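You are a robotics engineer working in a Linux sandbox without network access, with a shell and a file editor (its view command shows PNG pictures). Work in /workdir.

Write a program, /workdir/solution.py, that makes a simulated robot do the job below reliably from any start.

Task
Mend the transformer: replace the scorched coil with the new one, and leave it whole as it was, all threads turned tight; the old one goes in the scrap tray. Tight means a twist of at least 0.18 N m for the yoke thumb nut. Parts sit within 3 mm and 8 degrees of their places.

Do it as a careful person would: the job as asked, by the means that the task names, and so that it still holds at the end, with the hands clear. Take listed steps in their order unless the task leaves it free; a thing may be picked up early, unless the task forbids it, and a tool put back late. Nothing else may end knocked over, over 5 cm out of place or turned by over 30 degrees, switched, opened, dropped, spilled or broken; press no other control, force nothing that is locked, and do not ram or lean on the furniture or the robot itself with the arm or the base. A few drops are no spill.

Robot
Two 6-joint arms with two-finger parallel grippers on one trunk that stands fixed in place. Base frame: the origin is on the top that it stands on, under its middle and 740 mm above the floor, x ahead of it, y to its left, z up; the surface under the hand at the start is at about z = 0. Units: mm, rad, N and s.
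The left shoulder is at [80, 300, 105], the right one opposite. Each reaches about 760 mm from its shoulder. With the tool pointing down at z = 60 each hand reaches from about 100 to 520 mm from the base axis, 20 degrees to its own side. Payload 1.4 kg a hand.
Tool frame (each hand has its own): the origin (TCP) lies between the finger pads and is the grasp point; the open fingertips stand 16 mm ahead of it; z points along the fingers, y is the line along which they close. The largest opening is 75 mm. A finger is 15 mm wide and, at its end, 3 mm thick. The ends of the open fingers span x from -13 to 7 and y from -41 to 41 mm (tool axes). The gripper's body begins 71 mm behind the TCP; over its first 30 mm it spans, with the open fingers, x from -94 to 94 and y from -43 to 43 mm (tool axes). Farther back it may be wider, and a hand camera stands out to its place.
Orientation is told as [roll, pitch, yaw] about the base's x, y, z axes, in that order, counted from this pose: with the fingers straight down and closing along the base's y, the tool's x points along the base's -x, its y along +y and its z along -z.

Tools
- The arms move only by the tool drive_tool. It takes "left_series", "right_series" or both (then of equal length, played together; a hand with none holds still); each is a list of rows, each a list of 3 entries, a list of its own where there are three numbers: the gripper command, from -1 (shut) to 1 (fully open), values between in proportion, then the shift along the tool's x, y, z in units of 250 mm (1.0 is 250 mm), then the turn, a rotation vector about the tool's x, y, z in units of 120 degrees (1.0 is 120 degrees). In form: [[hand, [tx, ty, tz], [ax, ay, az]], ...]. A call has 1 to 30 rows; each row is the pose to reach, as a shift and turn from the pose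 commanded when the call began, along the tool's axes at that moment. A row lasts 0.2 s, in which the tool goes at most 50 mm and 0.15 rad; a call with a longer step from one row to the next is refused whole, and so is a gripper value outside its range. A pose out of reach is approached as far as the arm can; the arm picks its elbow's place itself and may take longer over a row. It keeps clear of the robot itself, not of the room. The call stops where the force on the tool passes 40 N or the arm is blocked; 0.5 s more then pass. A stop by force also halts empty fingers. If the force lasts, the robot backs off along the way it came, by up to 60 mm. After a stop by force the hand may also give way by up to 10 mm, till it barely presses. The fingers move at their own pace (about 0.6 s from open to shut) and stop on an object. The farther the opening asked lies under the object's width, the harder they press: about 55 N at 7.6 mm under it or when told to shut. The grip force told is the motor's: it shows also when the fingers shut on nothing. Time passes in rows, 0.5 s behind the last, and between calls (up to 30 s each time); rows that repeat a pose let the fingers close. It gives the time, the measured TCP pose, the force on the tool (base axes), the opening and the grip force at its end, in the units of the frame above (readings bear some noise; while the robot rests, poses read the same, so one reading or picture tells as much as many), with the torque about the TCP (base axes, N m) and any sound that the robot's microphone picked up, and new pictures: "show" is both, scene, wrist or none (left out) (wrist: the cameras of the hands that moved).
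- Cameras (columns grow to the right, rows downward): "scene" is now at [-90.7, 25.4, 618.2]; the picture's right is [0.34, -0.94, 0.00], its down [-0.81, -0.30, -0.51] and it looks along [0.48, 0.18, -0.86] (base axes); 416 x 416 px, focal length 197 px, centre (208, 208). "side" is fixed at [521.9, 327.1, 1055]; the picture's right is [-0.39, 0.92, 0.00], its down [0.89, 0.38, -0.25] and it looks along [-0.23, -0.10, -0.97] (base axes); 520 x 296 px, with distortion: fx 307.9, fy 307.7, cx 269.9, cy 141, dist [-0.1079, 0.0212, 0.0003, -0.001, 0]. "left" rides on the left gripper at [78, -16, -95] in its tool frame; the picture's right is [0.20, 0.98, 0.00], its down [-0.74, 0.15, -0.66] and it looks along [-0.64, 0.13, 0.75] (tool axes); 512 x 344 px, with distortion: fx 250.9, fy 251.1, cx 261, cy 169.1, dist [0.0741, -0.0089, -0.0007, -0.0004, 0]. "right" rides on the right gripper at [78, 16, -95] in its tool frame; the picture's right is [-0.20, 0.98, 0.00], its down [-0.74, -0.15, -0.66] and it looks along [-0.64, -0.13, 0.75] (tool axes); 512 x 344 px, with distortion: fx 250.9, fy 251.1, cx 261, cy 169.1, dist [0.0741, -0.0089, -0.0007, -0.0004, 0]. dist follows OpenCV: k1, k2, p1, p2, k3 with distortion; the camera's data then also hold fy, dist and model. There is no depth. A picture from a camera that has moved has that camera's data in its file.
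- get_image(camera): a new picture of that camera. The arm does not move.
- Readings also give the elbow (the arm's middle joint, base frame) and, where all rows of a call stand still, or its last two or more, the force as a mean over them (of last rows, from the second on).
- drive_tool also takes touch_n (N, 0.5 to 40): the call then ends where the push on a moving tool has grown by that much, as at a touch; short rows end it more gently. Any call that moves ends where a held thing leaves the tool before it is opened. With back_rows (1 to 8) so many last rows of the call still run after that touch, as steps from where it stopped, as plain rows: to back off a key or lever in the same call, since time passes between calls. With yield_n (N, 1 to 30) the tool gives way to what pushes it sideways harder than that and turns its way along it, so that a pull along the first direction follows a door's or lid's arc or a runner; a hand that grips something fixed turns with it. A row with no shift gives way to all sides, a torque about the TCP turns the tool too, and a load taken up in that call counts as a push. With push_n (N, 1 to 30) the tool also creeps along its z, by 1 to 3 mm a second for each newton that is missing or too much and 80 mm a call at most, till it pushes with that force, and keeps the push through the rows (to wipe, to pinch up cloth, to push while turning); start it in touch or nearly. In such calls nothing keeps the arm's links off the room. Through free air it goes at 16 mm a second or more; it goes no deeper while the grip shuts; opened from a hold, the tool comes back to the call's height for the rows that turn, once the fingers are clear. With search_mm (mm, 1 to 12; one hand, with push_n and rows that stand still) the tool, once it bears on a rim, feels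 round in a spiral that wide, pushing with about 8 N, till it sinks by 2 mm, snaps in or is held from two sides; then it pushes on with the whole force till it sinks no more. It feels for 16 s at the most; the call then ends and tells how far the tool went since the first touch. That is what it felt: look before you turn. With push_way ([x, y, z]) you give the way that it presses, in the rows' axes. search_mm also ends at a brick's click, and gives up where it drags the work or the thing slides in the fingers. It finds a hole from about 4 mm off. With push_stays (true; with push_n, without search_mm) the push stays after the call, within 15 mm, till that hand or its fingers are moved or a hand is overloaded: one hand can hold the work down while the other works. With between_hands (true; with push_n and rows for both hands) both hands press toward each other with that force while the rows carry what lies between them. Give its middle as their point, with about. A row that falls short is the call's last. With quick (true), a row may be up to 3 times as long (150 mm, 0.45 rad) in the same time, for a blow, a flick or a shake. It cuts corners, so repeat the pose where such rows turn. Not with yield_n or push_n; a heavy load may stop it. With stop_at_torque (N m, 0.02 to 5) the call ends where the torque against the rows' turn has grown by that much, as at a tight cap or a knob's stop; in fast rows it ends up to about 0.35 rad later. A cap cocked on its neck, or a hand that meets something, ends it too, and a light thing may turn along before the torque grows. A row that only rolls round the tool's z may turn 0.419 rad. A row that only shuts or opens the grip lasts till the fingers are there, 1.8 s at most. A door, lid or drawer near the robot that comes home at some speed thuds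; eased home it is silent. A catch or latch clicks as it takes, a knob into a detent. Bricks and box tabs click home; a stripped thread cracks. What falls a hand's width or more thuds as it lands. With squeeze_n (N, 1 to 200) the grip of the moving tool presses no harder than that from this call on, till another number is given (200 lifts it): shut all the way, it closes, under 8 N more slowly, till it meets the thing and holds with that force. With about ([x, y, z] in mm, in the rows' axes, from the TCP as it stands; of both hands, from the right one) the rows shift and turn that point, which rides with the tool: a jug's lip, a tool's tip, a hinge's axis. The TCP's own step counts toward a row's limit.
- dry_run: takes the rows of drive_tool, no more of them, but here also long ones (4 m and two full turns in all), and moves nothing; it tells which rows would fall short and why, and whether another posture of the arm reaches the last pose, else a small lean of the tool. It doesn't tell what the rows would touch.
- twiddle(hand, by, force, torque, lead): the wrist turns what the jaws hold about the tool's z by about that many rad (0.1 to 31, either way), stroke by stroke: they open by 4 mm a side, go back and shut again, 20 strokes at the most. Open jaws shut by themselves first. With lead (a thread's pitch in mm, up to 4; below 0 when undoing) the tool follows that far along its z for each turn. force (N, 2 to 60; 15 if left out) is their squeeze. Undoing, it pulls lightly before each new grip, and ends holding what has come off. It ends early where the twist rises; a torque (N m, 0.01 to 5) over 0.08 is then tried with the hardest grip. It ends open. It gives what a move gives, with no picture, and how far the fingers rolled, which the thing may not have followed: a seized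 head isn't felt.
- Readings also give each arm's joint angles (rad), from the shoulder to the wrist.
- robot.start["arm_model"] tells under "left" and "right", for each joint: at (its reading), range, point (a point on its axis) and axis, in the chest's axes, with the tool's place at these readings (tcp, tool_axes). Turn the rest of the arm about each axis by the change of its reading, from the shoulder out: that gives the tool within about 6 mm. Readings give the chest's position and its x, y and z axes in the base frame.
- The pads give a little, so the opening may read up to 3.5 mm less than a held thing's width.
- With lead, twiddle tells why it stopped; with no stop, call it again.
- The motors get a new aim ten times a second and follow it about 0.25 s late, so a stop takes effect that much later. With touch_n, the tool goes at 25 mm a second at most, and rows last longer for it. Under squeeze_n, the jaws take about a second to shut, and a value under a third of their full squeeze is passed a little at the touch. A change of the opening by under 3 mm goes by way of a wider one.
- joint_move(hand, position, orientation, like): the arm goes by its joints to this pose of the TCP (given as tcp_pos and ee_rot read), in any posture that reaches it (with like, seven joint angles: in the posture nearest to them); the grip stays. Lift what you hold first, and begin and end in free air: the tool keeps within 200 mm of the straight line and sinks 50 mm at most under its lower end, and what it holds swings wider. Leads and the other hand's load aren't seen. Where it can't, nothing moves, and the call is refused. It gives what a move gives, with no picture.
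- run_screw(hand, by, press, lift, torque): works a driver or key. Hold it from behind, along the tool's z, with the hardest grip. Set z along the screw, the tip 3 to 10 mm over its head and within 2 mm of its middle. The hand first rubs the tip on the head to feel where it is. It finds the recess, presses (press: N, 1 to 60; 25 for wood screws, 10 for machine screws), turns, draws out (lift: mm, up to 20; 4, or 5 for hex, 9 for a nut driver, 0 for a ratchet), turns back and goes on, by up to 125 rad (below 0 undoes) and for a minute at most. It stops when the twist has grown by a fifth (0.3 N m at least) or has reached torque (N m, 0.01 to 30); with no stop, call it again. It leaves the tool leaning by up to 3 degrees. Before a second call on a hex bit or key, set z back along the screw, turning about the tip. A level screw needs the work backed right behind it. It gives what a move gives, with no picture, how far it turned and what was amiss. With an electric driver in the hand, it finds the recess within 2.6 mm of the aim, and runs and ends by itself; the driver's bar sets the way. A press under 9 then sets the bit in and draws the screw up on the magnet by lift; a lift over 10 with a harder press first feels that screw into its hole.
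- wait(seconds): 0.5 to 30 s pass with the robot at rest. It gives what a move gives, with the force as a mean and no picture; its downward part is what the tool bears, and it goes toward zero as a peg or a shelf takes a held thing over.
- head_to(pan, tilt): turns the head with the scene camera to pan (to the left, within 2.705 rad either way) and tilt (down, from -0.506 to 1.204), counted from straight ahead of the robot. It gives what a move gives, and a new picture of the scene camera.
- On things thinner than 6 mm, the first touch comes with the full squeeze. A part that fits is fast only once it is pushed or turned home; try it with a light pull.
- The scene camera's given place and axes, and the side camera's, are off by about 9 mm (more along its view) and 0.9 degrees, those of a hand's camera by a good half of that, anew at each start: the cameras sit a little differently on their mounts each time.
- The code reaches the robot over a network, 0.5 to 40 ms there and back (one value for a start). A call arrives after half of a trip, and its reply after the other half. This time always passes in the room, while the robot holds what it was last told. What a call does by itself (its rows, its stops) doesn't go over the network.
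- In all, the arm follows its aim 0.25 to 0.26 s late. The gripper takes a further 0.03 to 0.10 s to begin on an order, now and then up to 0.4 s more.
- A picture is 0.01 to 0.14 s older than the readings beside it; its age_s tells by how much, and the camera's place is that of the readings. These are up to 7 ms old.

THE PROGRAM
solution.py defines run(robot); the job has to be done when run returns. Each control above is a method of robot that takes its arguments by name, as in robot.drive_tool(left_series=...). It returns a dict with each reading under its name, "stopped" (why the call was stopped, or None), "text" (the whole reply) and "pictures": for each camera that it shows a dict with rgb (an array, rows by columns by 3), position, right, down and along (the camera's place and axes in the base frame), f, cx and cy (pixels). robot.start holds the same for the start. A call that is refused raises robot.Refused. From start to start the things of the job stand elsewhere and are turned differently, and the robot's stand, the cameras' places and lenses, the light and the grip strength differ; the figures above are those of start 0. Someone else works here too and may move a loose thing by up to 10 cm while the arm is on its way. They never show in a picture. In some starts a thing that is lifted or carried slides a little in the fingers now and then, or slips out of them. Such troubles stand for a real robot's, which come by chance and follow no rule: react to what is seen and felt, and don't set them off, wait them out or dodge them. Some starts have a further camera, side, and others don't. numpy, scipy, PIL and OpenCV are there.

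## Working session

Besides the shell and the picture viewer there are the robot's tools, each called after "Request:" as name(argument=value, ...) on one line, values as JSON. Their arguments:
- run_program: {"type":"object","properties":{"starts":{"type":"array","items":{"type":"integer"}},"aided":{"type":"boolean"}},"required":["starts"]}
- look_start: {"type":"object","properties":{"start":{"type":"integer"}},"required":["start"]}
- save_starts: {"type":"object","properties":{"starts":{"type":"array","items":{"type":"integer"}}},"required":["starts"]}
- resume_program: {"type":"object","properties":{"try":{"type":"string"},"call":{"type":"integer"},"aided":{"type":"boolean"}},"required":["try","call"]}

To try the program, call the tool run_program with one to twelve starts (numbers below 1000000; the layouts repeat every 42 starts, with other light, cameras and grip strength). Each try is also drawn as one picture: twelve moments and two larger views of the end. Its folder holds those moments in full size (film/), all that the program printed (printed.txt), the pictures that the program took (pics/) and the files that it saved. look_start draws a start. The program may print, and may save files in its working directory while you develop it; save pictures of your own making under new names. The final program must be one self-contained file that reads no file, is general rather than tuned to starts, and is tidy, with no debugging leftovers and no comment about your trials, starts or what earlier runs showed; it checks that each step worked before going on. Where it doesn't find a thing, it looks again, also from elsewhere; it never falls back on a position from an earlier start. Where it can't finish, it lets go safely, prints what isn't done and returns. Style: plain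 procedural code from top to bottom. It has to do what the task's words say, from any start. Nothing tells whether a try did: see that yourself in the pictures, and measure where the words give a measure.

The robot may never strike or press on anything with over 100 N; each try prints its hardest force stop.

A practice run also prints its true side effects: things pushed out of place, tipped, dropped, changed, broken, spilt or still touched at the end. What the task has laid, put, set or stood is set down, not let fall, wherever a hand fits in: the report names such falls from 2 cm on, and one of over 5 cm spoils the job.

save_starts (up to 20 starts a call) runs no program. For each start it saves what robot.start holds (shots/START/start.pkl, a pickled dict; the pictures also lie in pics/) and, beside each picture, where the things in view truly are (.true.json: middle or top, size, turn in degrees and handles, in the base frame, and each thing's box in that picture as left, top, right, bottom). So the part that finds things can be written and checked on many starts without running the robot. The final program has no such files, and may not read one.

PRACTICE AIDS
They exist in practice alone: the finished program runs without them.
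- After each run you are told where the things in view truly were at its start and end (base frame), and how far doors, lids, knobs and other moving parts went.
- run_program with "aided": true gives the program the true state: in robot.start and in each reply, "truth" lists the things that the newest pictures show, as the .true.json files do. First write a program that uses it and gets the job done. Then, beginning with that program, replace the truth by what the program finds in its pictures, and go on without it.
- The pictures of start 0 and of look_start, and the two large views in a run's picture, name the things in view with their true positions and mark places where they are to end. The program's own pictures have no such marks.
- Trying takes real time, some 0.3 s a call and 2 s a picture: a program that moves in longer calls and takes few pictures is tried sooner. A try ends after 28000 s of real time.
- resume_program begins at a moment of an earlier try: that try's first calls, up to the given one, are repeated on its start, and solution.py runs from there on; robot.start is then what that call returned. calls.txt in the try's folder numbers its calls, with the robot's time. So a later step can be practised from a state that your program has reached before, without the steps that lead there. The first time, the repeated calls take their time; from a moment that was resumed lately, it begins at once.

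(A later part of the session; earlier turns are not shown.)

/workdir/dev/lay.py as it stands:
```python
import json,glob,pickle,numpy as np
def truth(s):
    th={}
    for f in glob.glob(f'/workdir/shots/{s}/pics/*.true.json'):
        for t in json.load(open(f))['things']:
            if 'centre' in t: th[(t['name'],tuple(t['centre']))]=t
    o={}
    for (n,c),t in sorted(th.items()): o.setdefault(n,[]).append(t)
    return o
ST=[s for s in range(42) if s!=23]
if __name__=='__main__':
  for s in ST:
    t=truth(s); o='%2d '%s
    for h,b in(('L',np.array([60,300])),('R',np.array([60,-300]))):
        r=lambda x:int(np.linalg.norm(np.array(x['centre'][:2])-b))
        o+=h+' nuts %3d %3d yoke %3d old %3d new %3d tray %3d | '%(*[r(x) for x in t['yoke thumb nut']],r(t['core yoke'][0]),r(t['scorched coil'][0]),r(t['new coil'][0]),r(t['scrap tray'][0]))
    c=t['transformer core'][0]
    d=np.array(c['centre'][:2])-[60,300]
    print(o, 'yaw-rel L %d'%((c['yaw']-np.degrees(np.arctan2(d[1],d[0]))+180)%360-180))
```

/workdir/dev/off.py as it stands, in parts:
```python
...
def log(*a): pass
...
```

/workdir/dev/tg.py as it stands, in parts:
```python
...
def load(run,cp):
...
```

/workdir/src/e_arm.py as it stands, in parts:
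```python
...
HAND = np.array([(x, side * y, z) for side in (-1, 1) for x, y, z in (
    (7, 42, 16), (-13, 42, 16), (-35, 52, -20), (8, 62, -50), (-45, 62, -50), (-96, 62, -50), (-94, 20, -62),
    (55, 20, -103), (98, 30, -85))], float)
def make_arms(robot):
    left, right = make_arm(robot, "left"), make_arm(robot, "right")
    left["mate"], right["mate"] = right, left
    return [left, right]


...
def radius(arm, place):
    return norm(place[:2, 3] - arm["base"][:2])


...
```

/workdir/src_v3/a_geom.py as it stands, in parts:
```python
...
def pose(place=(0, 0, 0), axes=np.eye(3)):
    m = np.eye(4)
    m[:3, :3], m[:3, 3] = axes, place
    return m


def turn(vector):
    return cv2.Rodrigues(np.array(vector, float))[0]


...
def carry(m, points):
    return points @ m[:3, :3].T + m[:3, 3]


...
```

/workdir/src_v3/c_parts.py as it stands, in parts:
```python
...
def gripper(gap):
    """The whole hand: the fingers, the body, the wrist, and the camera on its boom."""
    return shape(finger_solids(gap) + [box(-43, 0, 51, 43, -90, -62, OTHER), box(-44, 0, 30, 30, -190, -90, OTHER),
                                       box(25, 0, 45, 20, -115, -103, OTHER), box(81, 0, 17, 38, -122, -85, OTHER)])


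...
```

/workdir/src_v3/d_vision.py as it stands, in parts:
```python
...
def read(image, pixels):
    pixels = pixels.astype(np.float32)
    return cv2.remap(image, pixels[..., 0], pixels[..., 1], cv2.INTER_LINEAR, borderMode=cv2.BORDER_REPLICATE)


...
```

```bash
cd /workdir && cat dev/off.py | head -40; cat > dev/t4.py <<'EOF'
exec(open('/workdir/dev/off.py').read())
L=pickle.load(open('runs/033_start0/log.pkl','rb')); D=pickle.load(open('runs/033_start0/dry.pkl','rb'))
class Rb: start=pickle.load(open('shots/0/start.pkl','rb'))
arm=make_arms(Rb)[0]
print(arm['points'], arm['axes'], arm['at'], arm['range'])
import re
rows=[]
def elbow(j):
    m=np.eye(4)
    for point,axis,angle in list(zip(arm['points'],arm['axes'],j-arm['at']))[:2]:
        s=turn(axis*angle); m=m@pose(point-s@point,s)
    return carry(m,arm['points'][2])
for t,j,aims,text in D:
    bad='meet' in text
    P=carry(t,HAND)
    G=carry(t,gripper(75)['edges'][::3,:3])
    b=arm['base']
    col=np.hypot(norm(P[:,:2]-b[:2],axis=1), np.maximum(P[:,2]-105,0)).min()
    colg=np.hypot(norm(G[:,:2]-b[:2],axis=1), np.maximum(G[:,2]-105,0)).min()
    trunk=norm(P[:,:2],axis=1).min()
    rows.append((bad,col,colg,trunk,*j,radius(arm,t),t[2,3]))
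rows=np.array(rows)
for r in rows[np.argsort(rows[:,1])][:130]: print(r)
print([ (r) for r in rows[np.argsort(rows[:,1])][130:] if r[0]])
EOF
python3 dev/t4.py
```

```text
import pickle,sys,time,glob,os,types
sys.path.insert(0,'/workdir/dev')
for f in sorted(glob.glob('/workdir/src/[a-h]_*.py')): exec(compile(open(f).read(),f,'exec'))
np.set_printoptions(precision=2,suppress=True,linewidth=200)
import lay
ST=lay.ST
def start_of(s): return pickle.load(open(f'/workdir/shots/{s}/start.pkl','rb'))
def arms_of(st):
    r=types.SimpleNamespace(start=st); return make_arms(r)
def tp(t): return flat(*t['centre'][:2],t['foot_top_z'][0],np.radians(t['yaw']))
def show(m): return '(%.1f %.1f %.1f | yaw %.1f lean %.1f)' % (*m[:3, 3], np.degrees(yaw_of(m)), np.degrees(lean_of(m)))
def six(v): return '[%.1f %.1f %.1f | %.1f %.1f %.1f]' % (*v[:3], *np.degrees(v[3:]))
def log(*a): pass
def overlay(*a): pass
def draw(view,items,k=1,gam=0.7):
    im=cv2.resize((255*(view['rgb'][:,:,::-1]/255.)**gam).astype(np.uint8),None,fx=k,fy=k,interpolation=cv2.INTER_CUBIC)
    back=inv(view['camera'])
    for (body,place),col in zip(items,[(0,255,255),(255,0,255),(255,255,0),(0,255,0)]*3):
        others=view.get('fingers',[])+[(b,back@p) for b,p in items if p is not place]
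        uv=(project(view,carry(back@place,outline(view,body,back@place,others)[0]))+.5)*k-.5
        for u in uv: cv2.circle(im,(int(round(u[0]*4)),int(round(u[1]*4))),3,col,-1,cv2.LINE_AA,2)
    return im
def grid(ims,cols,out='/workdir/dev/m.png'):
    H=max(i.shape[0] for i in ims);W=max(i.shape[1] for i in ims)
    ims=[cv2.copyMakeBorder(i,0,H-i.shape[0],0,W-i.shape[1],0) for i in ims]
    while len(ims)%cols: ims.append(ims[0]*0)
    cv2.imwrite(out,np.vstack([np.hstack(ims[i:i+cols]) for i in range(0,len(ims),cols)]))
[[ 60.  300.   63.9]
 [ 80.  299.8 104.8]
 [193.9 298.9 343. ]
 [445.2 297.  364.8]
 [483.4 296.7 290.1]
 [443.2 296.8 255.6]] [[ 0.    0.   -1.  ]
 [ 0.01  1.    0.  ]
 [ 0.01  1.    0.  ]
 [ 0.01  1.    0.  ]
 [ 1.   -0.01 -0.02]
 [ 0.02  0.01  1.  ]] [0.01 0.45 1.28 1.44 1.56 0.01] [[-2.58  3.02]
 [-1.54  2.06]
 [ 0.03  3.05]
 [-1.54  1.54]
 [ 0.03  3.11]
 [-2.06  2.06]]
[  1.    18.19  15.41 259.9   -0.89  -0.8    2.54   1.4    1.57   1.05  72.    65.65]
[  0.    20.52  15.45 119.99   1.21  -0.44   2.53   0.99   1.56   0.29 124.04  32.31]
[  1.    21.25  19.17 113.75   1.21  -0.81   2.5    1.01   1.54   0.11 142.48  81.25]
[  1.    23.44  23.17 244.52   0.53  -1.03   2.46   1.02   1.68  -0.15 148.71 123.59]
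[  1.    25.81  25.68 271.86   0.24  -0.32   2.51   0.96   1.57  -0.19 127.83  22.45]
[  1.    26.6   27.   216.18   0.45  -0.69   2.53   1.3    1.57  -0.74  77.09  60.27]
[  1.    26.83  23.98 189.14   0.96  -0.8    2.54   1.4    1.57  -1.41  87.59  66.2 ]
[  0.    26.98  17.13 232.1    0.09  -0.86   2.56   0.96   1.48   0.32 146.48  74.15]
[  1.    27.88  19.05 261.35   0.32  -1.11   2.55   0.91   1.56  -0.19 159.92 113.4 ]
[  1.    28.06  24.4  206.78   0.93  -0.77   2.51   1.4    1.58  -1.11  79.09  72.98]
[  1.    28.2   28.59 253.17  -0.33  -0.79   2.49   1.42   1.86   1.5   85.17  72.82]
[  1.    28.3   29.29 197.34   0.8   -0.52   2.51   1.34   1.5   -1.09  77.83  54.11]
[  0.    29.68  29.73 107.98   1.3   -0.94   2.42   1.09   1.5    0.15 138.97 117.73]
[  1.    30.68  31.5  209.86   0.9   -1.01   2.5    1.32   1.88  -0.59 104.41  98.82]
[  0.    32.88  26.77 227.61   0.11  -0.88   2.47   1.08   1.47   0.32 136.29  96.3 ]
[  1.    33.8   31.02 317.46  -1.39  -1.15   2.55   1.24   1.37  -0.98 105.44  87.12]
[  1.    34.45  32.8  225.31  -1.25  -1.04   2.44   1.48   1.11  -0.01  83.23 112.05]
[  1.    34.46  30.61 100.23   1.51  -0.51   2.5    1.15   1.57   0.1   96.23  50.48]
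[  1.    35.17  34.7   61.6    1.58  -0.32   2.45   1.02   1.57   0.2  133.09  37.1 ]
[  1.    35.93  35.24 150.48   2.61  -1.05   2.45   1.45   2.03  -0.01  86.22 110.97]
[  1.    36.93  38.1  243.13   0.52  -0.73   2.46   1.44   1.7   -1.26  96.79  88.03]
[  1.    37.    21.43 289.27  -0.16  -1.2    2.53   1.21   1.59  -0.29  98.91  94.21]
[  1.    37.69  25.88 221.01  -0.15  -1.26   2.47   1.31   1.07  -0.84 103.38 119.76]
[  1.    38.25  20.31 260.08  -0.56  -1.25   2.56   1.28   1.85   0.16  86.39  85.42]
[  1.    38.83  30.15 269.43  -1.15  -1.02   2.56   1.35   1.28   0.96 107.5   88.87]
[  1.    41.01  38.57 126.66   1.58  -0.66   2.44   1.36   1.57  -0.77  85.36  81.08]
[  1.    41.69  41.81 257.04  -0.61  -0.6    2.55   1.19   1.57   0.74  93.17  46.61]
[  0.    42.47  42.51 250.67   0.1   -0.52   2.41   1.16   1.59   0.23 119.86  71.43]
[  1.    43.14  37.33 309.41   0.    -0.31   2.48   0.97   1.57  -0.39 136.61  26.59]
[  0.    43.31  43.31 249.32   0.34  -0.27   2.41   1.07   1.57   0.17 129.06  40.38]
[  0.    44.25  37.07 151.9    1.03  -0.45   2.49   0.95   1.64   0.45 145.54  39.63]
[  1.    44.5   42.65 209.48   0.27  -0.95   2.46   1.4    1.95   1.01  83.41  91.15]
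[  1.    44.71  37.67 296.66   0.01  -0.63   2.57   1.32   1.92  -0.9  109.14  72.42]
[  1.    44.96  24.28 195.17   0.84  -0.86   2.56   1.18   1.76  -0.3  100.49  67.33]
[  1.    45.06  34.29 277.47  -0.38  -0.53   2.49   1.18   1.57   0.    92.45  53.78]
[  1.    45.96  37.51 203.16   0.42  -0.76   2.54   1.02   1.28  -0.67 139.93  64.76]
[  1.    46.67  40.22 164.2    0.92  -0.61   2.51   1.25   1.57  -0.2   77.03  59.07]
[  1.    46.78  44.91 350.06  -0.89  -0.59   2.52   1.28   1.7   -1.1  106.48  62.24]
[  1.    47.44  45.16 320.53  -1.28  -1.28   2.52   1.3    1.24  -2.01 133.41 124.6 ]
[  1.    47.49  48.64 222.12  -0.07  -0.53   2.33   1.45   1.52   0.44  77.6  101.41]
[  1.    47.87  43.08 246.89   0.27  -0.92   2.41   1.23   1.56   0.06 106.52 106.55]
[  1.    48.47  40.69 284.81   0.12  -0.33   2.52   0.87   1.57  -0.02 145.57  18.09]
[  1.    49.45  48.85 246.27  -0.57  -0.65   2.43   1.37   1.57   0.43  72.87  83.49]
[  0.    51.51  38.13 323.35  -0.92  -0.9    2.54   0.88   1.43   0.4  171.56  97.61]
[  0.    51.66  50.19 218.95   0.67  -0.93   2.33   1.12   1.7   -0.24 145.8  144.42]
[  1.    52.55  48.16 243.34  -0.61  -0.75   2.35   1.42   1.52   0.67  88.87 109.7 ]
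[  1.    53.13  48.22 154.73   0.99  -0.26   2.42   0.98   1.57   0.04 144.59  33.12]
[  1.    53.18  47.85 304.13  -0.18  -0.25   2.43   0.96   1.57  -0.04 145.05  29.26]
[  1.    53.38  54.26 142.48   0.95  -0.61   2.44   1.32   1.57   1.17 110.31  77.24]
[  1.    53.49  55.65 223.37  -0.03  -0.58   2.41   1.41   1.61   1.63 111.    78.5 ]
[  1.    54.09  54.47 167.56   1.27  -0.79   2.26   1.5    1.49  -0.6   77.29 131.29]
[  1.    54.81  55.31 260.01   0.39  -0.51   2.5    1.29   1.8   -1.26 122.69  66.99]
[  1.    54.87  51.26 259.35   0.19  -0.61   2.4    1.35   1.57  -0.62  88.52  85.59]
[  1.    55.02  43.82 109.54   1.85  -0.68   2.48   1.25   1.59  -0.41  91.02  69.85]
[  1.    57.2   49.72 112.39   1.84  -0.62   2.48   1.28   1.57  -0.45  82.    67.63]
[  1.    57.21  56.27 166.51   0.35  -0.61   2.54   1.21   1.57   1.47 122.11  50.24]
[  0.    57.55  52.17 304.27   0.19  -0.83   2.42   0.9    1.66  -0.28 184.69 122.76]
[  0.    58.99  60.06 192.55   1.22  -0.98   2.42   1.38   1.87  -1.2  127.26 129.56]
[  1.    60.2   60.27 151.85   1.19  -0.52   2.51   1.14   1.58  -0.83 117.13  49.63]
[  0.    61.24  60.76 227.53   0.82  -0.95   2.32   1.48   1.93  -0.6  102.26 143.77]
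[  1.    61.47  62.1  299.82  -0.66  -0.46   2.4    1.34   1.62   1.25 109.75  70.51]
[  0.    61.56  61.34 212.02   0.61  -0.32   2.34   1.04   1.57   0.18 161.03  61.65]
[  0.    61.67  58.9  178.18   0.58  -0.91   2.28   1.49   1.31   0.57  94.37 143.78]
[  0.    61.95  59.8  213.62  -0.3   -0.91   2.47   1.28   1.38   1.22 130.78 105.56]
[  0.    61.97  58.32 205.29   0.9   -0.91   2.31   1.46   1.82  -0.62  98.07 138.71]
[  0.    62.07  62.98 266.81   0.26  -0.9    2.43   1.33   1.75  -1.33 131.38 116.67]
[  0.    62.62  63.4  330.33  -0.51  -0.58   2.42   1.3    1.57  -1.21 119.91  77.95]
[  1.    62.98  61.15 368.02  -1.67  -0.67   2.56   1.12   1.52   1.16 131.55  54.82]
[  0.    63.05  59.27 225.69   0.67  -0.99   2.39   1.37   1.79   0.51  84.96 112.81]
[  1.    63.23  53.37 234.23   0.59  -0.37   2.54   0.7    1.58  -0.16 184.12  19.9 ]
[  1.    63.25  54.87 233.74  -0.14  -0.9    2.34   1.49   1.18  -1.04  83.2  118.92]
[  1.    63.27  59.72 250.05   0.43  -0.19   2.41   0.92   1.57  -0.05 157.88  23.63]
[  0.    64.35  65.83 346.25  -0.02  -0.62   2.37   1.47   2.2   -0.29 123.65 138.8 ]
[  1.    64.42  65.07 115.1    1.38  -0.55   2.45   1.25   1.57  -1.23 124.62  68.15]
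[  1.    64.71  60.87 138.87   1.37  -0.59   2.42   1.32   1.57  -0.38  85.27  80.28]
[  0.    65.37  57.4  236.62  -0.23  -0.55   2.44   1.25   1.57   0.52  97.35  70.03]
[  0.    65.43  61.39 210.89   0.41  -0.85   2.56   1.11   2.01   1.13 135.36  70.2 ]
[  0.    65.55  67.48 254.93   0.23  -0.55   2.2    1.49   1.57  -0.71 101.86 129.58]
[  1.    65.84  54.17 153.07   1.11  -0.98   2.45   1.37   1.49   0.11  71.6   95.79]
[  1.    65.96  65.44 288.99  -0.09  -0.56   2.39   1.32   1.57  -0.21  89.3   84.6 ]
[  0.    66.25  66.21 136.31   1.18  -0.98   2.3    1.35   1.31  -0.09  98.02 139.33]
[  1.    66.28  43.44 240.59   0.59  -0.83   2.56   0.75   1.68  -0.38 193.55  89.96]
[  1.    66.79  67.75 134.35   0.8   -0.49   2.46   1.17   1.57   1.06 128.87  57.9 ]
[  1.    68.12  63.7  233.28  -0.2   -0.98   2.32   1.43   1.41   0.12  77.9  130.09]
[  1.    68.13  65.07 292.94  -0.34  -0.47   2.34   1.27   1.57  -0.06 108.19  84.33]
[  1.    68.23  57.    85.73   1.27  -0.53   2.49   0.77   1.6   -0.06 190.32  55.57]
[  0.    68.64  60.5  334.33  -1.32  -0.95   2.44   0.96   1.28   0.43 172.18 137.65]
[  0.    69.1   69.1  294.94  -0.14  -0.57   2.26   1.45   1.57  -0.36  88.24 116.19]
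[  1.    69.48  65.12 224.98   0.54  -0.55   2.54   1.16   1.57  -1.36 128.08  46.09]
[  0.    69.84  66.93 251.2   -0.95  -1.07   2.5    1.19   1.08   0.82 145.04 131.45]
[  0.    69.89  70.93 149.01   0.84  -0.68   2.41   1.21   1.5    0.96 136.2   92.67]
[  0.    70.28  65.39 270.2    0.17  -1.     2.32   0.99   1.4   -0.45 173.26 175.21]
[  1.    70.54  66.42 337.42  -1.2   -0.24   2.36   1.18   1.59   0.48 123.68  54.08]
[  0.    72.56  69.26 356.95  -0.63  -0.6    2.3    1.07   1.62  -0.36 173.   114.3 ]
[  0.    73.44  68.02 365.66  -1.23  -0.72   2.53   1.11   1.07  -1.13 140.    66.64]
[  0.    73.74  76.8  205.1   -0.15  -0.76   2.27   1.47   1.48   1.26 116.6  135.96]
[  0.    74.39  75.15 370.8   -1.36  -0.27   2.47   1.17   1.26   0.92 136.42  52.95]
[  1.    75.22  75.88 133.37   1.18  -0.33   2.38   1.23   1.57   0.73 116.9   62.13]
[  0.    75.24  76.57 258.9    0.62  -1.04   2.31   1.4    2.03  -0.65 122.23 165.12]
[  0.    75.34  75.27 251.45   0.38  -0.56   2.25   1.26   1.52  -0.23 133.63 114.35]
[  0.    75.49  65.14 267.87  -0.31  -0.37   2.54   0.97   1.57   0.7  130.    21.24]
[  0.    76.19  76.24 282.34   0.    -0.52   2.31   1.36   1.57  -1.04 123.73  99.74]
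[  0.    76.79  73.4  233.53   0.47  -0.51   2.53   1.12   1.57  -1.41 137.25  42.24]
[  0.    77.82  78.92 210.17   0.1   -0.41   2.34   1.32   1.62   1.23 128.01  77.79]
[  0.    77.85  77.47 284.87   0.12  -0.51   2.27   1.38   1.57  -0.59 109.31 107.47]
[  0.    77.95  75.15 265.89  -0.49  -0.55   2.31   1.34   1.56   0.69 114.55 102.2 ]
[  0.    78.51  74.93  76.93   1.43  -0.4    2.28   1.26   1.57   0.04 125.67  89.69]
[  0.    78.84  72.38 222.11   0.57  -0.68   2.35   1.17   1.64  -0.54 142.09 106.78]
[  0.    79.72  76.78 232.81   0.21  -0.34   2.26   1.22   1.57   0.38 142.78  84.62]
[  0.    81.55  82.43 224.97  -0.91  -0.95   2.31   1.4    0.9    0.24 130.03 169.4 ]
[  0.    81.88  82.49  93.24   1.89  -0.87   2.41   1.18   1.79  -0.99 151.78 125.62]
[  0.    81.93  83.   215.11   0.57  -0.48   2.37   1.25   1.57  -1.23 140.41  79.05]
[  0.    82.13  84.03 247.24   0.35  -0.49   2.12   1.5    1.57  -0.59 111.12 141.31]
[  0.    82.19  76.56 305.59  -0.98  -0.47   2.34   1.27   1.57   0.55 116.72  84.2 ]
[  0.    82.99  67.62 368.89  -0.99  -1.01   2.57   0.86   1.84  -0.6  178.72 115.13]
[  0.    83.35  84.3  213.13   0.56  -0.56   2.31   1.27   1.61  -0.85 136.08 102.85]
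[  0.    83.78  84.42 220.18  -0.03  -0.52   2.3    1.36   1.57   1.22 132.2  100.7 ]
[  0.    84.4   81.4  358.02  -0.58  -0.61   2.23   1.19   1.33  -0.6  160.5  129.62]
[  0.    84.55  84.13 283.89   0.01  -0.47   2.45   1.16   1.57  -1.32 145.29  56.8 ]
[  0.    84.93  85.48 193.79   0.37  -0.65   2.19   1.43   1.75   0.81 113.3  136.39]
[  0.    85.33  83.73 260.    -0.01  -0.55   2.27   1.42   1.57   0.11  89.29 112.12]
[  0.    85.33  84.46 291.98  -0.    -0.29   2.28   1.33   1.56  -0.13 105.63  84.2 ]
[  0.    85.39  83.78 258.93  -0.24  -0.81   2.44   1.18   1.43   1.6  167.   110.68]
[  0.    85.94  84.81 207.7    0.58  -0.41   2.37   1.19   1.57  -0.71 133.11  70.18]
[  0.    86.18  86.17 212.63   0.54  -0.5    2.24   1.4    1.57  -1.07 128.71 113.67]
[  0.    86.55  85.48 258.01   0.24  -0.58   2.21   1.06   1.71   0.28 190.   134.89]
[  0.    86.58  79.19 215.19   0.14  -0.37   2.38   1.16   1.58   0.67 133.27  61.02]
[  0.    87.91  76.77 289.62   0.26  -0.35   2.42   0.76   1.43  -0.41 208.4   45.01]
[  0.    88.36  89.18 217.67   0.29  -0.43   2.32   1.26   1.89   1.08 139.31  80.87]
[  0.    90.54  83.23 218.78   0.17  -0.25   2.39   1.07   1.58   0.69 146.55  41.64]
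[array([  1.  ,  97.72, 100.42,  97.03,   1.59,  -0.47,   2.26,   1.4 ,   1.33,  -1.74, 149.29, 100.46]), array([  1.  ,  99.39,  98.83,  93.16,   1.19,  -0.37,   2.45,   1.11,   1.37,   1.35, 165.88,  57.44]), array([  1.  , 106.99, 101.07,  44.41,   1.66,  -0.06,   2.28,   1.02,   1.64,  -0.58, 178.26,  35.33]), array([  1.  , 114.84, 116.23,  89.16,   1.73,  -0.53,   2.09,   1.43,   1.84,   1.06, 146.73, 149.98]), array([  1.  , 121.02, 121.32,  30.15,   1.69,  -0.22,   2.4 ,   0.96,   1.57,  -1.14, 183.25,  30.5 ]), array([  1.  , 142.36, 136.13,  28.11,   1.66,  -0.15,   2.13,   1.16,   1.57,  -0.75, 198.87,  82.39])]
```

```bash
cd /workdir && grep -l "leant" runs/*/log.txt; ls runs/032_start64 runs/032_start64/film | head -60; grep -n "leant" runs/032_start64/log.txt | head -4 | cut -c1-200; python3 - <<'EOF'
import pickle
for run in ('032_start64',):
    L=pickle.load(open(f'/workdir/runs/{run}/log.pkl','rb'))
    for l in L:
        if 'leant' in l['r']['text'] and 'right_series' in l['kw']:
            print(l['n'], l['r']['right_elbow'], l['r']['right_joint angles'], l['r']['right_tcp_pos'])
EOF
```

```text
runs/017_start21/log.txt
runs/026_start20/log.txt
runs/032_start64/log.txt
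runs/032_start64:
calls.txt
cp_123.pkl
cp_176.pkl
cp_20.pkl
cp_80.pkl
film
film.png
log.pkl
log.txt
o_012_spot_tran.jpg
o_015_spot_tran.jpg
o_016_watch.jpg
o_018_watch.jpg
o_020_spot_new.jpg
o_020_spot_tray.jpg
o_020_watch.jpg
o_022_watch.jpg
o_024_watch.jpg
o_026_watch.jpg
o_030_watch.jpg
o_039_watch.jpg
o_048_watch.jpg
o_061_watch.jpg
o_063_watch.jpg
o_065_watch.jpg
o_067_watch.jpg
o_080_watch.jpg
o_082_watch.jpg
o_084_watch.jpg
o_086_watch.jpg
o_090_watch.jpg
o_099_watch.jpg
o_108_watch.jpg
o_123_watch.jpg
o_125_watch.jpg
o_127_watch.jpg
o_129_watch.jpg
o_137_watch.jpg
o_150_watch.jpg
o_163_watch.jpg
o_176_fall0.jpg
o_176_fall1.jpg
o_176_fall2.jpg
o_178_watch.jpg
o_180_watch.jpg
o_182_watch.jpg
o_189_watch.jpg
o_191_watch.jpg
o_193_watch.jpg
o_195_watch.jpg
o_206_watch.jpg
o_208_watch.jpg
o_210_watch.jpg
o_212_watch.jpg
o_219_watch.jpg
o_221_watch.jpg
o_223_watch.jpg
o_225_watch.jpg
o_231_watch.jpg
595:#333 drive_tool right 17 {'show': 'none'} t 794.4 p [200.4, -299.8, 165.5] [0.002, -0.145, 0.002] F [-0.4, 1.0, 0.1] T [-0.01, 0.03, 0.03] gap 75.0 0.0 ['the right forearm leant on something, up t
664:#378 drive_tool right 10 {'show': 'none'} t 912.9 p [97.6, -165.2, 164.3] [-0.048, -0.143, 1.604] F [1.3, 1.7, 1.1] T [0.03, 0.0, -0.03] gap 75.0 0.0 ['the right forearm leant on something, up to 
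675:#384 drive_tool right 30 {'show': 'none'} t 931.1 p [137.2, -163.9, 166.8] [-0.112, -0.019, 2.382] F [0.5, 0.0, -2.0] T [0.03, -0.01, -0.05] gap 75.0 0.0 ['the right forearm leant on something, up
693:#395 drive_tool left 14 {'show': 'none'} t 957.2 p [203.3, 266.7, 164.8] [-0.084, -0.157, -0.12] F [-0.3, -0.4, -0.8] T [0.01, 0.04, 0.01] gap 74.9 0.0 ['the right forearm leant on something, up t
333 [-34.0, -300.0, 343.2] [0.0, -0.447, 0.0, 1.991, 1.452, 1.569, -0.002] [200.4, -299.8, 165.5]
378 [41.9, -395.9, 342.0] [1.386, -0.461, 0.0, 2.005, 1.447, 1.587, -0.216] [97.6, -165.2, 164.3]
384 [38.0, -395.0, 341.9] [1.342, -0.459, 0.0, 2.012, 1.484, 1.611, -1.042] [137.2, -163.9, 166.8]
420 [38.0, -395.0, 342.0] [1.347, -0.461, 0.0, 2.019, 1.489, 1.611, -1.035] [136.0, -166.9, 164.6]
```

View /workdir/runs/032_start64/film.png

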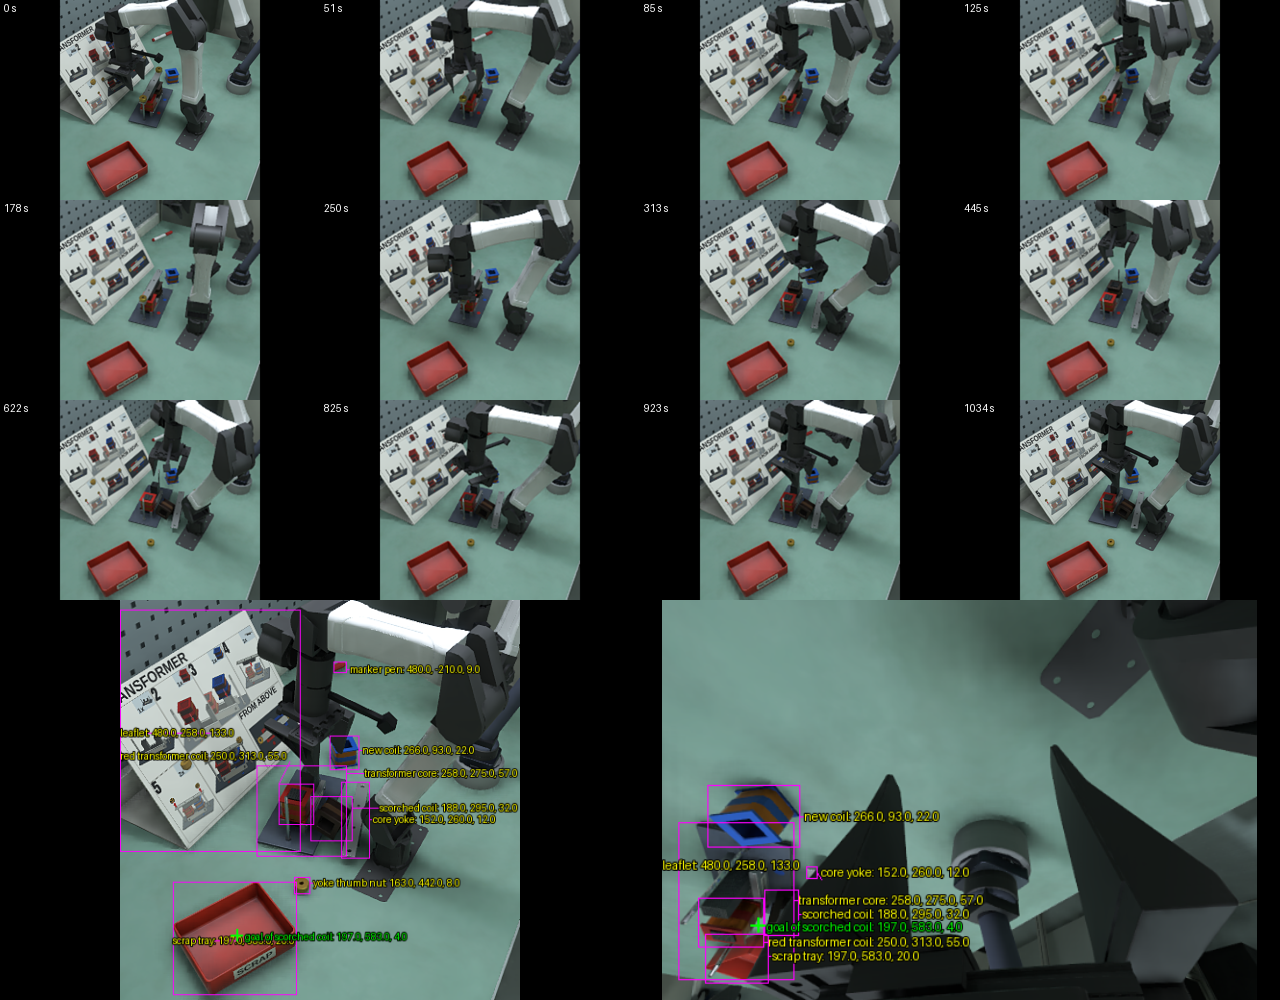

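```bash
cd /workdir && sed -n 590,600p runs/032_start64/log.txt | cut -c1-260; grep -n "leant" runs/017_start21/log.txt | head -3 | cut -c1-300; python3 - <<'EOF'
import pickle
L=pickle.load(open(f'/workdir/runs/032_start64/log.pkl','rb'))
for l in L:
    if l['n'] in (1,331,332,333,334): print(l['n'], l['r']['right_elbow'], l['r']['right_joint angles'], l['r']['right_tcp_pos'], l['r']['right_ee_rot'])
for run in ('017_start21','026_start20'):
    L=pickle.load(open(f'/workdir/runs/{run}/log.pkl','rb'))
    for l in L:
        if 'leant' in l['r']['text']:
            print(run, l['n'], [k for k in l['kw']], l['r']['right_elbow'], l['r']['right_joint angles'], l['r']['right_tcp_pos'],[x for x in l['r']['text'].split('\n') if 'leant' in x])
EOF
python3 - <<'EOF'
import pickle,glob
for s in range(42):
    try: st=pickle.load(open(f'/workdir/shots/{s}/start.pkl','rb'))
    except Exception: continue
    print(s, st['left_tcp_pos'], st['left_elbow'], st['right_tcp_pos'], st['right_elbow'], st['right_joint angles'])
EOF
```

```text
   likely 1.6 (262.5 134.6 79.1 | yaw 102.2 lean 151.4) 0.0
   fit old coil (261.5 131.5 17.6 | yaw 49.0 lean 48.5) [0. 0. 0. 0. 0.]
   fit old coil (272.2 119.7 78.8 | yaw -2.8 lean 151.6) [0. 0. 0. 0. 0.]
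unravel far old coil 0.0 False
EXAMINED False old coil [211.89 449.84  73.99] (211.9 449.8 52.0 | yaw 36.0 lean 0.0) TRUE [([188.0, 295.0, 32.0], 0.0, 93)]
#333 drive_tool right 17 {'show': 'none'} t 794.4 p [200.4, -299.8, 165.5] [0.002, -0.145, 0.002] F [-0.4, 1.0, 0.1] T [-0.01, 0.03, 0.03] gap 75.0 0.0 ['the right forearm leant on something, up to 19 N']
SETBACK the old coil is nowhere to be seen
#334 drive_tool left 1 {'show': 'none'} t 795.1 p [202.2, 268.7, 162.8] [-0.049, -0.173, -0.164] F [1.5, 1.1, 0.3] T [0.01, -0.01, -0.02] gap 74.9 0.1 []
#335 drive_tool left 1 {'show': 'none'} t 795.8 p [202.2, 268.6, 162.8] [-0.049, -0.173, -0.164] F [0.9, 1.2, 1.6] T [0.02, -0.04, -0.01] gap 74.9 0.1 []
#336 drive_tool right 1 {'show': 'none'} t 796.5 p [200.4, -299.7, 165.5] [0.002, -0.145, 0.004] F [-0.1, -0.1, 0.1] T [-0.01, -0.02, -0.05] gap 75.0 0.1 []
#337 drive_tool right 1 {'show': 'none'} t 797.3 p [200.4, -299.7, 165.5] [0.002, -0.145, 0.004] F [-0.5, 0.6, 0.1] T [0.01, -0.01, 0.0] gap 75.0 0.1 []
19:#13 drive_tool right 17 {'show': 'none'} t 23.4 p [279.4, -250.2, 159.7] [0.011, 0.0, -0.264] F [-1.5, 0.8, -1.3] T [0.01, -0.02, -0.03] gap 75.0 0.1 ['the right forearm leant on something, up to 18 N', 'stopped in row 6 (right hand): the arm was blocked; the commanded pose is now the measured on
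22:#15 drive_tool right 8 {'show': 'none'} t 25.4 p [268.6, -258.2, 163.6] [0.019, -0.016, -0.344] F [-1.6, -0.4, -0.8] T [-0.01, 0.01, -0.02] gap 75.0 0.1 ['the right forearm leant on something, up to 15 N', 'stopped in row 4 (right hand): the arm was blocked; the commanded pose is now the measured
1 [196.9, -299.1, 341.9] [0.009, 0.457, 0.0, 1.283, 1.426, 1.564, 0.009] [398.0, -295.6, 120.5] [0.005, 0.024, 0.0]
331 [42.0, -395.9, 341.0] [1.389, -0.463, 0.0, 2.007, 1.449, 1.587, -0.216] [96.9, -165.8, 163.8] [-0.049, -0.141, 1.608]
332 [42.0, -395.9, 341.0] [1.389, -0.463, 0.0, 2.007, 1.449, 1.588, -0.216] [96.9, -165.8, 163.8] [-0.049, -0.141, 1.608]
333 [-34.0, -300.0, 343.2] [0.0, -0.447, 0.0, 1.991, 1.452, 1.569, -0.002] [200.4, -299.8, 165.5] [0.002, -0.145, 0.002]
334 [-34.0, -300.0, 343.2] [0.0, -0.447, 0.0, 1.991, 1.452, 1.569, -0.002] [200.4, -299.8, 165.5] [0.002, -0.145, 0.002]
017_start21 13 ['right_series', 'show'] [73.0, -297.9, 369.0] [0.14, -0.024, 0.0, 1.712, 1.45, 1.56, 0.401] [279.4, -250.2, 159.7] ['the right forearm leant on something, up to 18 N']
017_start21 15 ['right_series', 'show'] [56.1, -300.1, 367.9] [0.101, -0.089, 0.0, 1.756, 1.454, 1.56, 0.445] [268.6, -258.2, 163.6] ['the right forearm leant on something, up to 15 N']
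026_start20 265 ['right_series', 'show'] [-94.9, -434.0, 243.0] [0.71, -1.019, 0.0, 2.232, 1.08, 1.536, -0.03] [174.5, -195.5, 193.5] ['the right forearm leant on something, up to 11 N']
026_start20 314 ['right_series', 'show'] [-84.0, -455.0, 232.0] [0.822, -1.07, 0.0, 2.306, 1.122, 1.613, -0.042] [160.8, -204.6, 168.1] ['the right forearm leant on something, up to 7 N']
026_start20 533 ['right_series', 'show'] [-92.1, -450.9, 227.0] [0.78, -1.091, 0.0, 2.316, 1.072, 1.58, -0.028] [165.9, -198.9, 173.9] ['the right forearm leant on something, up to 29 N']
0 [396.9, 295.9, 125.6] [194.0, 299.0, 343.0] [309.0, -296.7, 181.9] [-14.0, -301.0, 352.0] [0.01, -0.363, 0.0, 1.927, 1.07, 1.569, 0.012]
1 [299.4, 243.1, 129.0] [98.0, 292.9, 368.1] [304.1, -295.6, 181.4] [-16.1, -301.0, 351.1] [0.01, -0.374, 0.0, 1.934, 1.084, 1.564, 0.019]
2 [397.3, 295.8, 124.1] [192.9, 298.9, 343.0] [308.9, -296.8, 181.7] [-14.1, -300.8, 352.2] [0.01, -0.363, 0.0, 1.929, 1.07, 1.567, 0.003]
3 [396.5, 295.8, 128.5] [193.8, 298.9, 343.0] [307.4, -296.5, 293.3] [36.1, -300.0, 365.1] [0.01, -0.168, 0.0, 1.292, 1.518, 1.567, 0.009]
4 [396.6, 296.3, 124.8] [193.1, 299.1, 343.2] [309.1, -297.3, 182.0] [-14.0, -301.1, 352.0] [0.01, -0.363, 0.0, 1.927, 1.07, 1.569, -0.002]
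5 [395.5, 296.2, 145.6] [196.0, 298.8, 342.0] [397.1, -295.9, 120.3] [196.1, -298.9, 342.0] [0.007, 0.456, 0.0, 1.286, 1.428, 1.562, 0.007]
6 [396.1, 296.3, 130.0] [194.2, 299.0, 342.9] [388.2, -219.1, 130.9] [184.9, -272.9, 345.9] [0.211, 0.422, 0.0, 1.286, 1.426, 1.564, 0.216]
7 [397.8, 296.4, 113.0] [193.0, 299.0, 343.8] [299.1, -243.4, 125.6] [100.1, -291.8, 368.1] [0.195, 0.08, 0.0, 1.744, 1.337, 1.571, 0.208]
8 [399.6, 296.2, 120.6] [193.0, 299.1, 344.0] [397.1, -296.6, 120.7] [197.1, -298.9, 342.1] [0.007, 0.457, 0.0, 1.283, 1.431, 1.567, 0.009]
9 [397.3, 296.1, 125.3] [193.9, 299.1, 342.9] [308.7, -296.5, 181.6] [-14.1, -301.0, 351.9] [0.01, -0.363, 0.0, 1.929, 1.072, 1.567, 0.009]
10 [396.6, 296.2, 126.1] [193.1, 298.9, 342.9] [308.3, -296.8, 181.9] [-13.9, -300.9, 352.0] [0.01, -0.365, 0.0, 1.929, 1.072, 1.569, 0.009]
11 [387.8, 220.9, 124.2] [189.2, 273.1, 344.0] [396.8, -295.7, 125.0] [196.0, -299.0, 341.9] [0.007, 0.456, 0.0, 1.269, 1.445, 1.564, 0.009]
12 [396.6, 295.7, 115.4] [193.2, 299.1, 344.1] [397.2, -295.5, 120.7] [195.9, -299.0, 342.0] [0.007, 0.457, 0.0, 1.285, 1.428, 1.564, 0.016]
13 [399.3, 295.4, 141.6] [195.2, 298.9, 343.0] [309.2, -295.9, 181.6] [-14.0, -301.3, 352.0] [0.01, -0.363, 0.0, 1.929, 1.07, 1.566, 0.01]
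14 [396.8, 295.9, 131.3] [195.1, 299.0, 343.1] [309.7, -300.1, 181.5] [-13.0, -300.9, 352.2] [0.009, -0.361, 0.0, 1.929, 1.066, 1.587, 0.007]
15 [397.3, 295.6, 117.3] [193.0, 299.0, 343.8] [395.7, -296.8, 122.8] [196.1, -298.8, 342.0] [0.005, 0.457, 0.0, 1.276, 1.443, 1.566, 0.009]
16 [397.6, 295.7, 118.8] [192.7, 298.9, 344.1] [387.0, -221.6, 124.6] [189.9, -273.0, 344.0] [0.208, 0.44, 0.0, 1.29, 1.431, 1.567, 0.204]
17 [395.8, 296.4, 115.6] [193.0, 298.9, 343.9] [397.8, -296.6, 120.7] [195.9, -299.1, 342.0] [0.007, 0.457, 0.0, 1.285, 1.428, 1.566, 0.009]
18 [189.3, 622.4, 129.8] [112.1, 396.0, 354.0] [399.3, -295.7, 127.3] [195.8, -299.1, 342.0] [0.009, 0.456, 0.0, 1.258, 1.445, 1.564, 0.009]
19 [396.6, 296.2, 114.4] [192.9, 298.9, 343.9] [398.0, -296.0, 119.9] [195.9, -299.0, 341.8] [0.007, 0.457, 0.0, 1.286, 1.424, 1.566, 0.01]
20 [396.9, 296.6, 122.6] [193.0, 299.1, 344.1] [308.8, -295.7, 181.5] [-13.0, -301.1, 352.0] [0.01, -0.361, 0.0, 1.929, 1.072, 1.566, 0.01]
21 [395.3, 296.9, 122.6] [193.0, 298.9, 344.0] [299.1, -241.2, 120.4] [96.2, -293.0, 368.9] [0.199, 0.063, 0.0, 1.778, 1.299, 1.562, 0.201]
22 [305.7, 296.6, 117.7] [100.2, 300.0, 368.1] [398.0, -295.7, 120.5] [196.0, -299.0, 342.0] [0.009, 0.457, 0.0, 1.285, 1.426, 1.566, 0.009]
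24 [398.4, 296.0, 110.2] [193.0, 299.1, 343.8] [309.5, -295.3, 180.7] [-13.0, -301.0, 351.9] [0.012, -0.361, 0.0, 1.93, 1.066, 1.564, 0.01]
25 [396.5, 296.1, 125.6] [193.1, 298.9, 344.0] [296.5, -243.6, 127.0] [99.1, -292.0, 367.9] [0.195, 0.075, 0.0, 1.744, 1.347, 1.566, 0.195]
26 [394.7, 296.7, 121.4] [193.0, 299.1, 343.1] [298.1, -243.6, 127.0] [100.1, -291.9, 367.9] [0.195, 0.077, 0.0, 1.74, 1.344, 1.566, 0.194]
27 [397.3, 296.3, 125.1] [192.9, 299.0, 344.0] [298.6, -242.8, 122.6] [98.1, -293.0, 367.9] [0.195, 0.07, 0.0, 1.765, 1.316, 1.564, 0.194]
28 [395.5, 295.9, 144.9] [196.0, 299.1, 341.9] [299.4, -242.9, 294.3] [34.1, -304.0, 365.0] [0.175, -0.175, 0.0, 1.295, 1.52, 1.531, 0.185]
29 [397.0, 295.7, 115.0] [192.9, 299.0, 344.0] [397.3, -296.2, 120.7] [197.1, -299.0, 342.2] [0.007, 0.457, 0.0, 1.283, 1.431, 1.566, 0.009]
30 [397.0, 295.6, 125.3] [194.0, 299.0, 343.0] [306.5, -296.4, 294.3] [36.2, -300.0, 365.1] [0.01, -0.169, 0.0, 1.288, 1.522, 1.567, 0.01]
31 [396.7, 295.7, 125.2] [193.0, 299.0, 343.0] [307.6, -296.2, 181.2] [-15.0, -300.9, 350.8] [0.012, -0.37, 0.0, 1.936, 1.068, 1.567, 0.01]
32 [397.5, 295.3, 109.0] [193.0, 298.8, 344.0] [388.6, -219.8, 122.0] [190.9, -271.9, 343.0] [0.208, 0.447, 0.0, 1.293, 1.421, 1.562, 0.208]
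33 [396.2, 295.7, 130.7] [195.0, 298.9, 342.9] [298.9, -242.7, 294.4] [34.9, -304.2, 365.0] [0.175, -0.175, 0.0, 1.295, 1.522, 1.529, 0.183]
34 [396.2, 295.8, 127.6] [193.9, 299.0, 343.1] [300.4, -244.2, 293.0] [35.1, -304.0, 365.0] [0.175, -0.171, 0.0, 1.297, 1.52, 1.539, 0.18]
35 [397.8, 295.7, 120.9] [193.0, 299.0, 342.9] [302.7, -296.8, 178.5] [-15.2, -301.0, 351.1] [0.01, -0.368, 0.0, 1.937, 1.089, 1.571, 0.012]
36 [395.9, 296.2, 117.5] [193.1, 299.0, 343.9] [387.0, -220.8, 122.8] [191.0, -271.9, 343.0] [0.208, 0.447, 0.0, 1.29, 1.431, 1.566, 0.208]
37 [396.3, 296.0, 131.7] [194.2, 299.1, 342.9] [299.9, -242.1, 292.8] [35.0, -304.9, 364.9] [0.183, -0.173, 0.0, 1.3, 1.52, 1.541, 0.192]
38 [396.3, 296.2, 126.5] [194.0, 299.0, 343.0] [387.6, -220.2, 130.8] [185.9, -272.9, 345.9] [0.209, 0.424, 0.0, 1.285, 1.431, 1.566, 0.211]
39 [397.1, 295.9, 128.3] [193.9, 299.0, 342.9] [309.2, -296.5, 181.8] [-14.1, -300.9, 351.9] [0.012, -0.363, 0.0, 1.927, 1.07, 1.566, -0.003]
40 [396.0, 295.8, 114.8] [193.1, 299.2, 344.1] [396.6, -296.0, 120.4] [196.9, -299.1, 342.0] [0.007, 0.459, 0.0, 1.283, 1.431, 1.566, 0.009]
41 [397.4, 296.1, 119.5] [193.0, 299.0, 344.2] [302.6, -242.7, 288.8] [39.0, -304.0, 366.1] [0.18, -0.159, 0.0, 1.302, 1.517, 1.539, 0.183]
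```

View /workdir/shots/22/pics/000_scene.png

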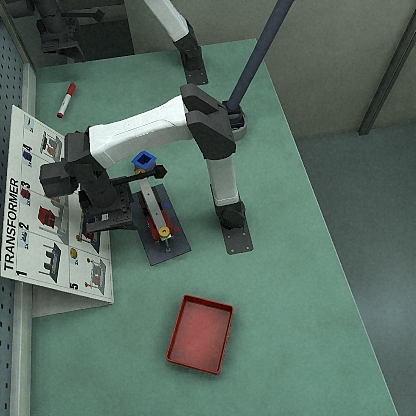

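```bash
cd /workdir && cat dev/t2.py; python3 - <<'EOF'
import pickle,glob,numpy as np
for f in sorted(glob.glob('/workdir/runs/0[23]*/log.pkl')):
    try: L=pickle.load(open(f,'rb'))
    except Exception: continue
    out=[]
    for l in L:
        for h,s in (('left',1),('right',-1)):
            if h+'_series' in l['kw'] and h+'_elbow' in l['r']:
                out.append((s*l['r'][h+'_elbow'][1]-300, l['r'][h+'_joint angles'][1], l['n'], l['r'][h+'_finger_gap'], l['r'][h+'_tcp_pos'][2]))
    if not out: continue
    o=np.array(out); w=o[o[:,4]<150]
    if len(w): print(f[14:26], 'max protr', o[:,0].max().round(), 'working', w[w[:,0].argmax()].round(2), 'min j2', o[:,1].min(), 'working', w[:,1].min())
EOF
```

```text
import sys,glob,pickle,time,types
sys.path.insert(0,'/workdir/dev')
import lay
ver=sys.argv[1]
for f in sorted(glob.glob(f'/workdir/{ver}/[a-h]_*.py')): exec(compile(open(f).read(),f,'exec'))
np.set_printoptions(precision=2,suppress=True,linewidth=200)
def show(m): return ''
OUT=[]
def log(*a):
    if a[0]=='grasp': OUT.append('%s>%s c%.1f y%.1f t%.1f'%(a[1][:3],a[2][:2],a[3],a[5],a[7]))
def tp(t): return flat(*t['centre'][:2],t['foot_top_z'][0],np.radians(t['yaw']))
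def setup(s):
    st=pickle.load(open(f'/workdir/shots/{s}/start.pkl','rb')); r=types.SimpleNamespace(start=st)
    arms=[make_arm(r,'left'),make_arm(r,'right')]; t=lay.truth(s); things=make_things()
    c=t['transformer core'][0]; things['transformer']['place']=flat(*c['centre'][:2],0,np.radians(c['yaw']))
    things['tray']['place']=tp(t['scrap tray'][0]); things['new coil']['place']=tp(t['new coil'][0])
    arms.sort(key=lambda a: radius(a,things['transformer']['place']))
    return things,arms
if __name__=='__main__':
  for s in [int(x) for x in sys.argv[2:]] or lay.ST:
    things,arms=setup(s); arm=arms[0]; OUT.clear(); t0=time.time()
    things['first nut']['rise']=things['second nut']['rise']=None
    plan_grasp(things,arm,things['yoke'],'bench'); things['yoke']['rise']=None
    plan_grasp(things,arm,things['old coil'],'tray'); things['old coil']['rise']=None
    new=things['new coil']
    if radius(arm,new['place'])>420 or behind_trunk(arm,new['place']):
        a=min(arms,key=lambda a: radius(a,new['place'])); plan_grasp(things,a,new,'bench')
    else: plan_grasp(things,arm,new,'transformer')
    print(s,' | '.join(OUT),'%.1fs'%(time.time()-t0),flush=True)
020_start3/l max protr 95.0 working [ 39.2    0.33 102.    24.6   18.  ] min j2 -0.581 working -0.188
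020_start7/l max protr 95.0 working [ 51.8   -0.33 168.    49.7   95.9 ] min j2 -0.583 working -0.33
021_start7/l max protr -42.0 working [-4.190e+01  2.100e-01  2.870e+02  2.780e+01  1.043e+02] min j2 0.208 working 0.208
022_start7/l max protr -40.0 working [-3.990e+01  1.900e-01  2.960e+02  2.780e+01  1.051e+02] min j2 0.192 working 0.192
023_start7/l max protr 8.0 working [8.00e+00 4.00e-02 4.30e+02 4.83e+01 1.89e+01] min j2 -0.105 working -0.105
024_start7/l max protr 8.0 working [7.90e+00 2.00e-02 3.23e+02 4.78e+01 1.88e+01] min j2 -0.101 working -0.099
025_start0/l max protr 96.0 working [ 58.   -0.3 249.   24.4 133.1] min j2 -0.586 working -0.304
025_start11/ max protr 97.0 working [ 65.     0.92 172.    71.8   34.5 ] min j2 -0.586 working -0.124
025_start14/ max protr 93.0 working [ 52.    -0.45 168.    49.7   95.9 ] min j2 -0.579 working -0.449
025_start41/ max protr 95.0 working [ 90.     0.52 122.    27.8   26.3 ] min j2 -0.599 working -0.515
026_start13/ max protr 95.0 working [ 63.8   0.4 230.   50.4  22.5] min j2 -0.583 working -0.339
026_start17/ max protr 96.0 working [33.  -0.2 69.  24.6 81.1] min j2 -0.581 working -0.412
026_start20/ max protr 155.0 working [20.9  -0.21 57.   24.6  83.8 ] min j2 -1.096 working -0.209
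026_start22/ max protr 125.0 working [ 99.   -0.6 108.   66.5  92.5] min j2 -0.698 working -0.595
026_start3/l max protr 94.0 working [ 13.1   -0.16  79.    41.5  124.  ] min j2 -0.581 working -0.188
026_start9/l max protr 96.0 working [73.  -0.5 74.  47.5 60.7] min j2 -0.761 working -0.536
029_start8/l max protr 192.0 working [ 14.1   -0.16   8.    75.   111.8 ] min j2 -1.023 working -0.159
030_start8/l max protr 152.0 working [-1.100e+00 -7.000e-02  8.000e+00  4.800e+01  1.411e+02] min j2 -0.96 working -0.068
031_start0/l max protr 96.0 working [ 57.   -0.3 268.   24.8 133.7] min j2 -0.583 working -0.304
031_start14/ max protr 95.0 working [ 51.1    0.48 327.    47.5   17.2 ] min j2 -0.579 working -0.237
031_start17/ max protr 97.0 working [31.2 -0.2 70.  24.6 81.5] min j2 -0.693 working -0.41
031_start22/ max protr 94.0 working [ 53.9    0.16 141.    49.7   48.9 ] min j2 -0.6 working -0.393
032_start45/ max protr 95.0 working [ 53.1    0.48 170.    27.8   23.6 ] min j2 -0.579 working -0.468
032_start51/ max protr 94.0 working [ 6.9  -0.19 57.   24.8  79.7 ] min j2 -0.579 working -0.386
032_start62/ max protr 94.0 working [26.   -0.18 86.   24.7  98.4 ] min j2 -0.579 working -0.298
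032_start64/ max protr 96.0 working [21.1  -0.16 74.   24.5  78.6 ] min j2 -0.932 working -0.435
033_start0/l max protr 1.0 working [ -1.     0.45   1.     9.9  125.6 ] min j2 -0.452 working 0.447
```

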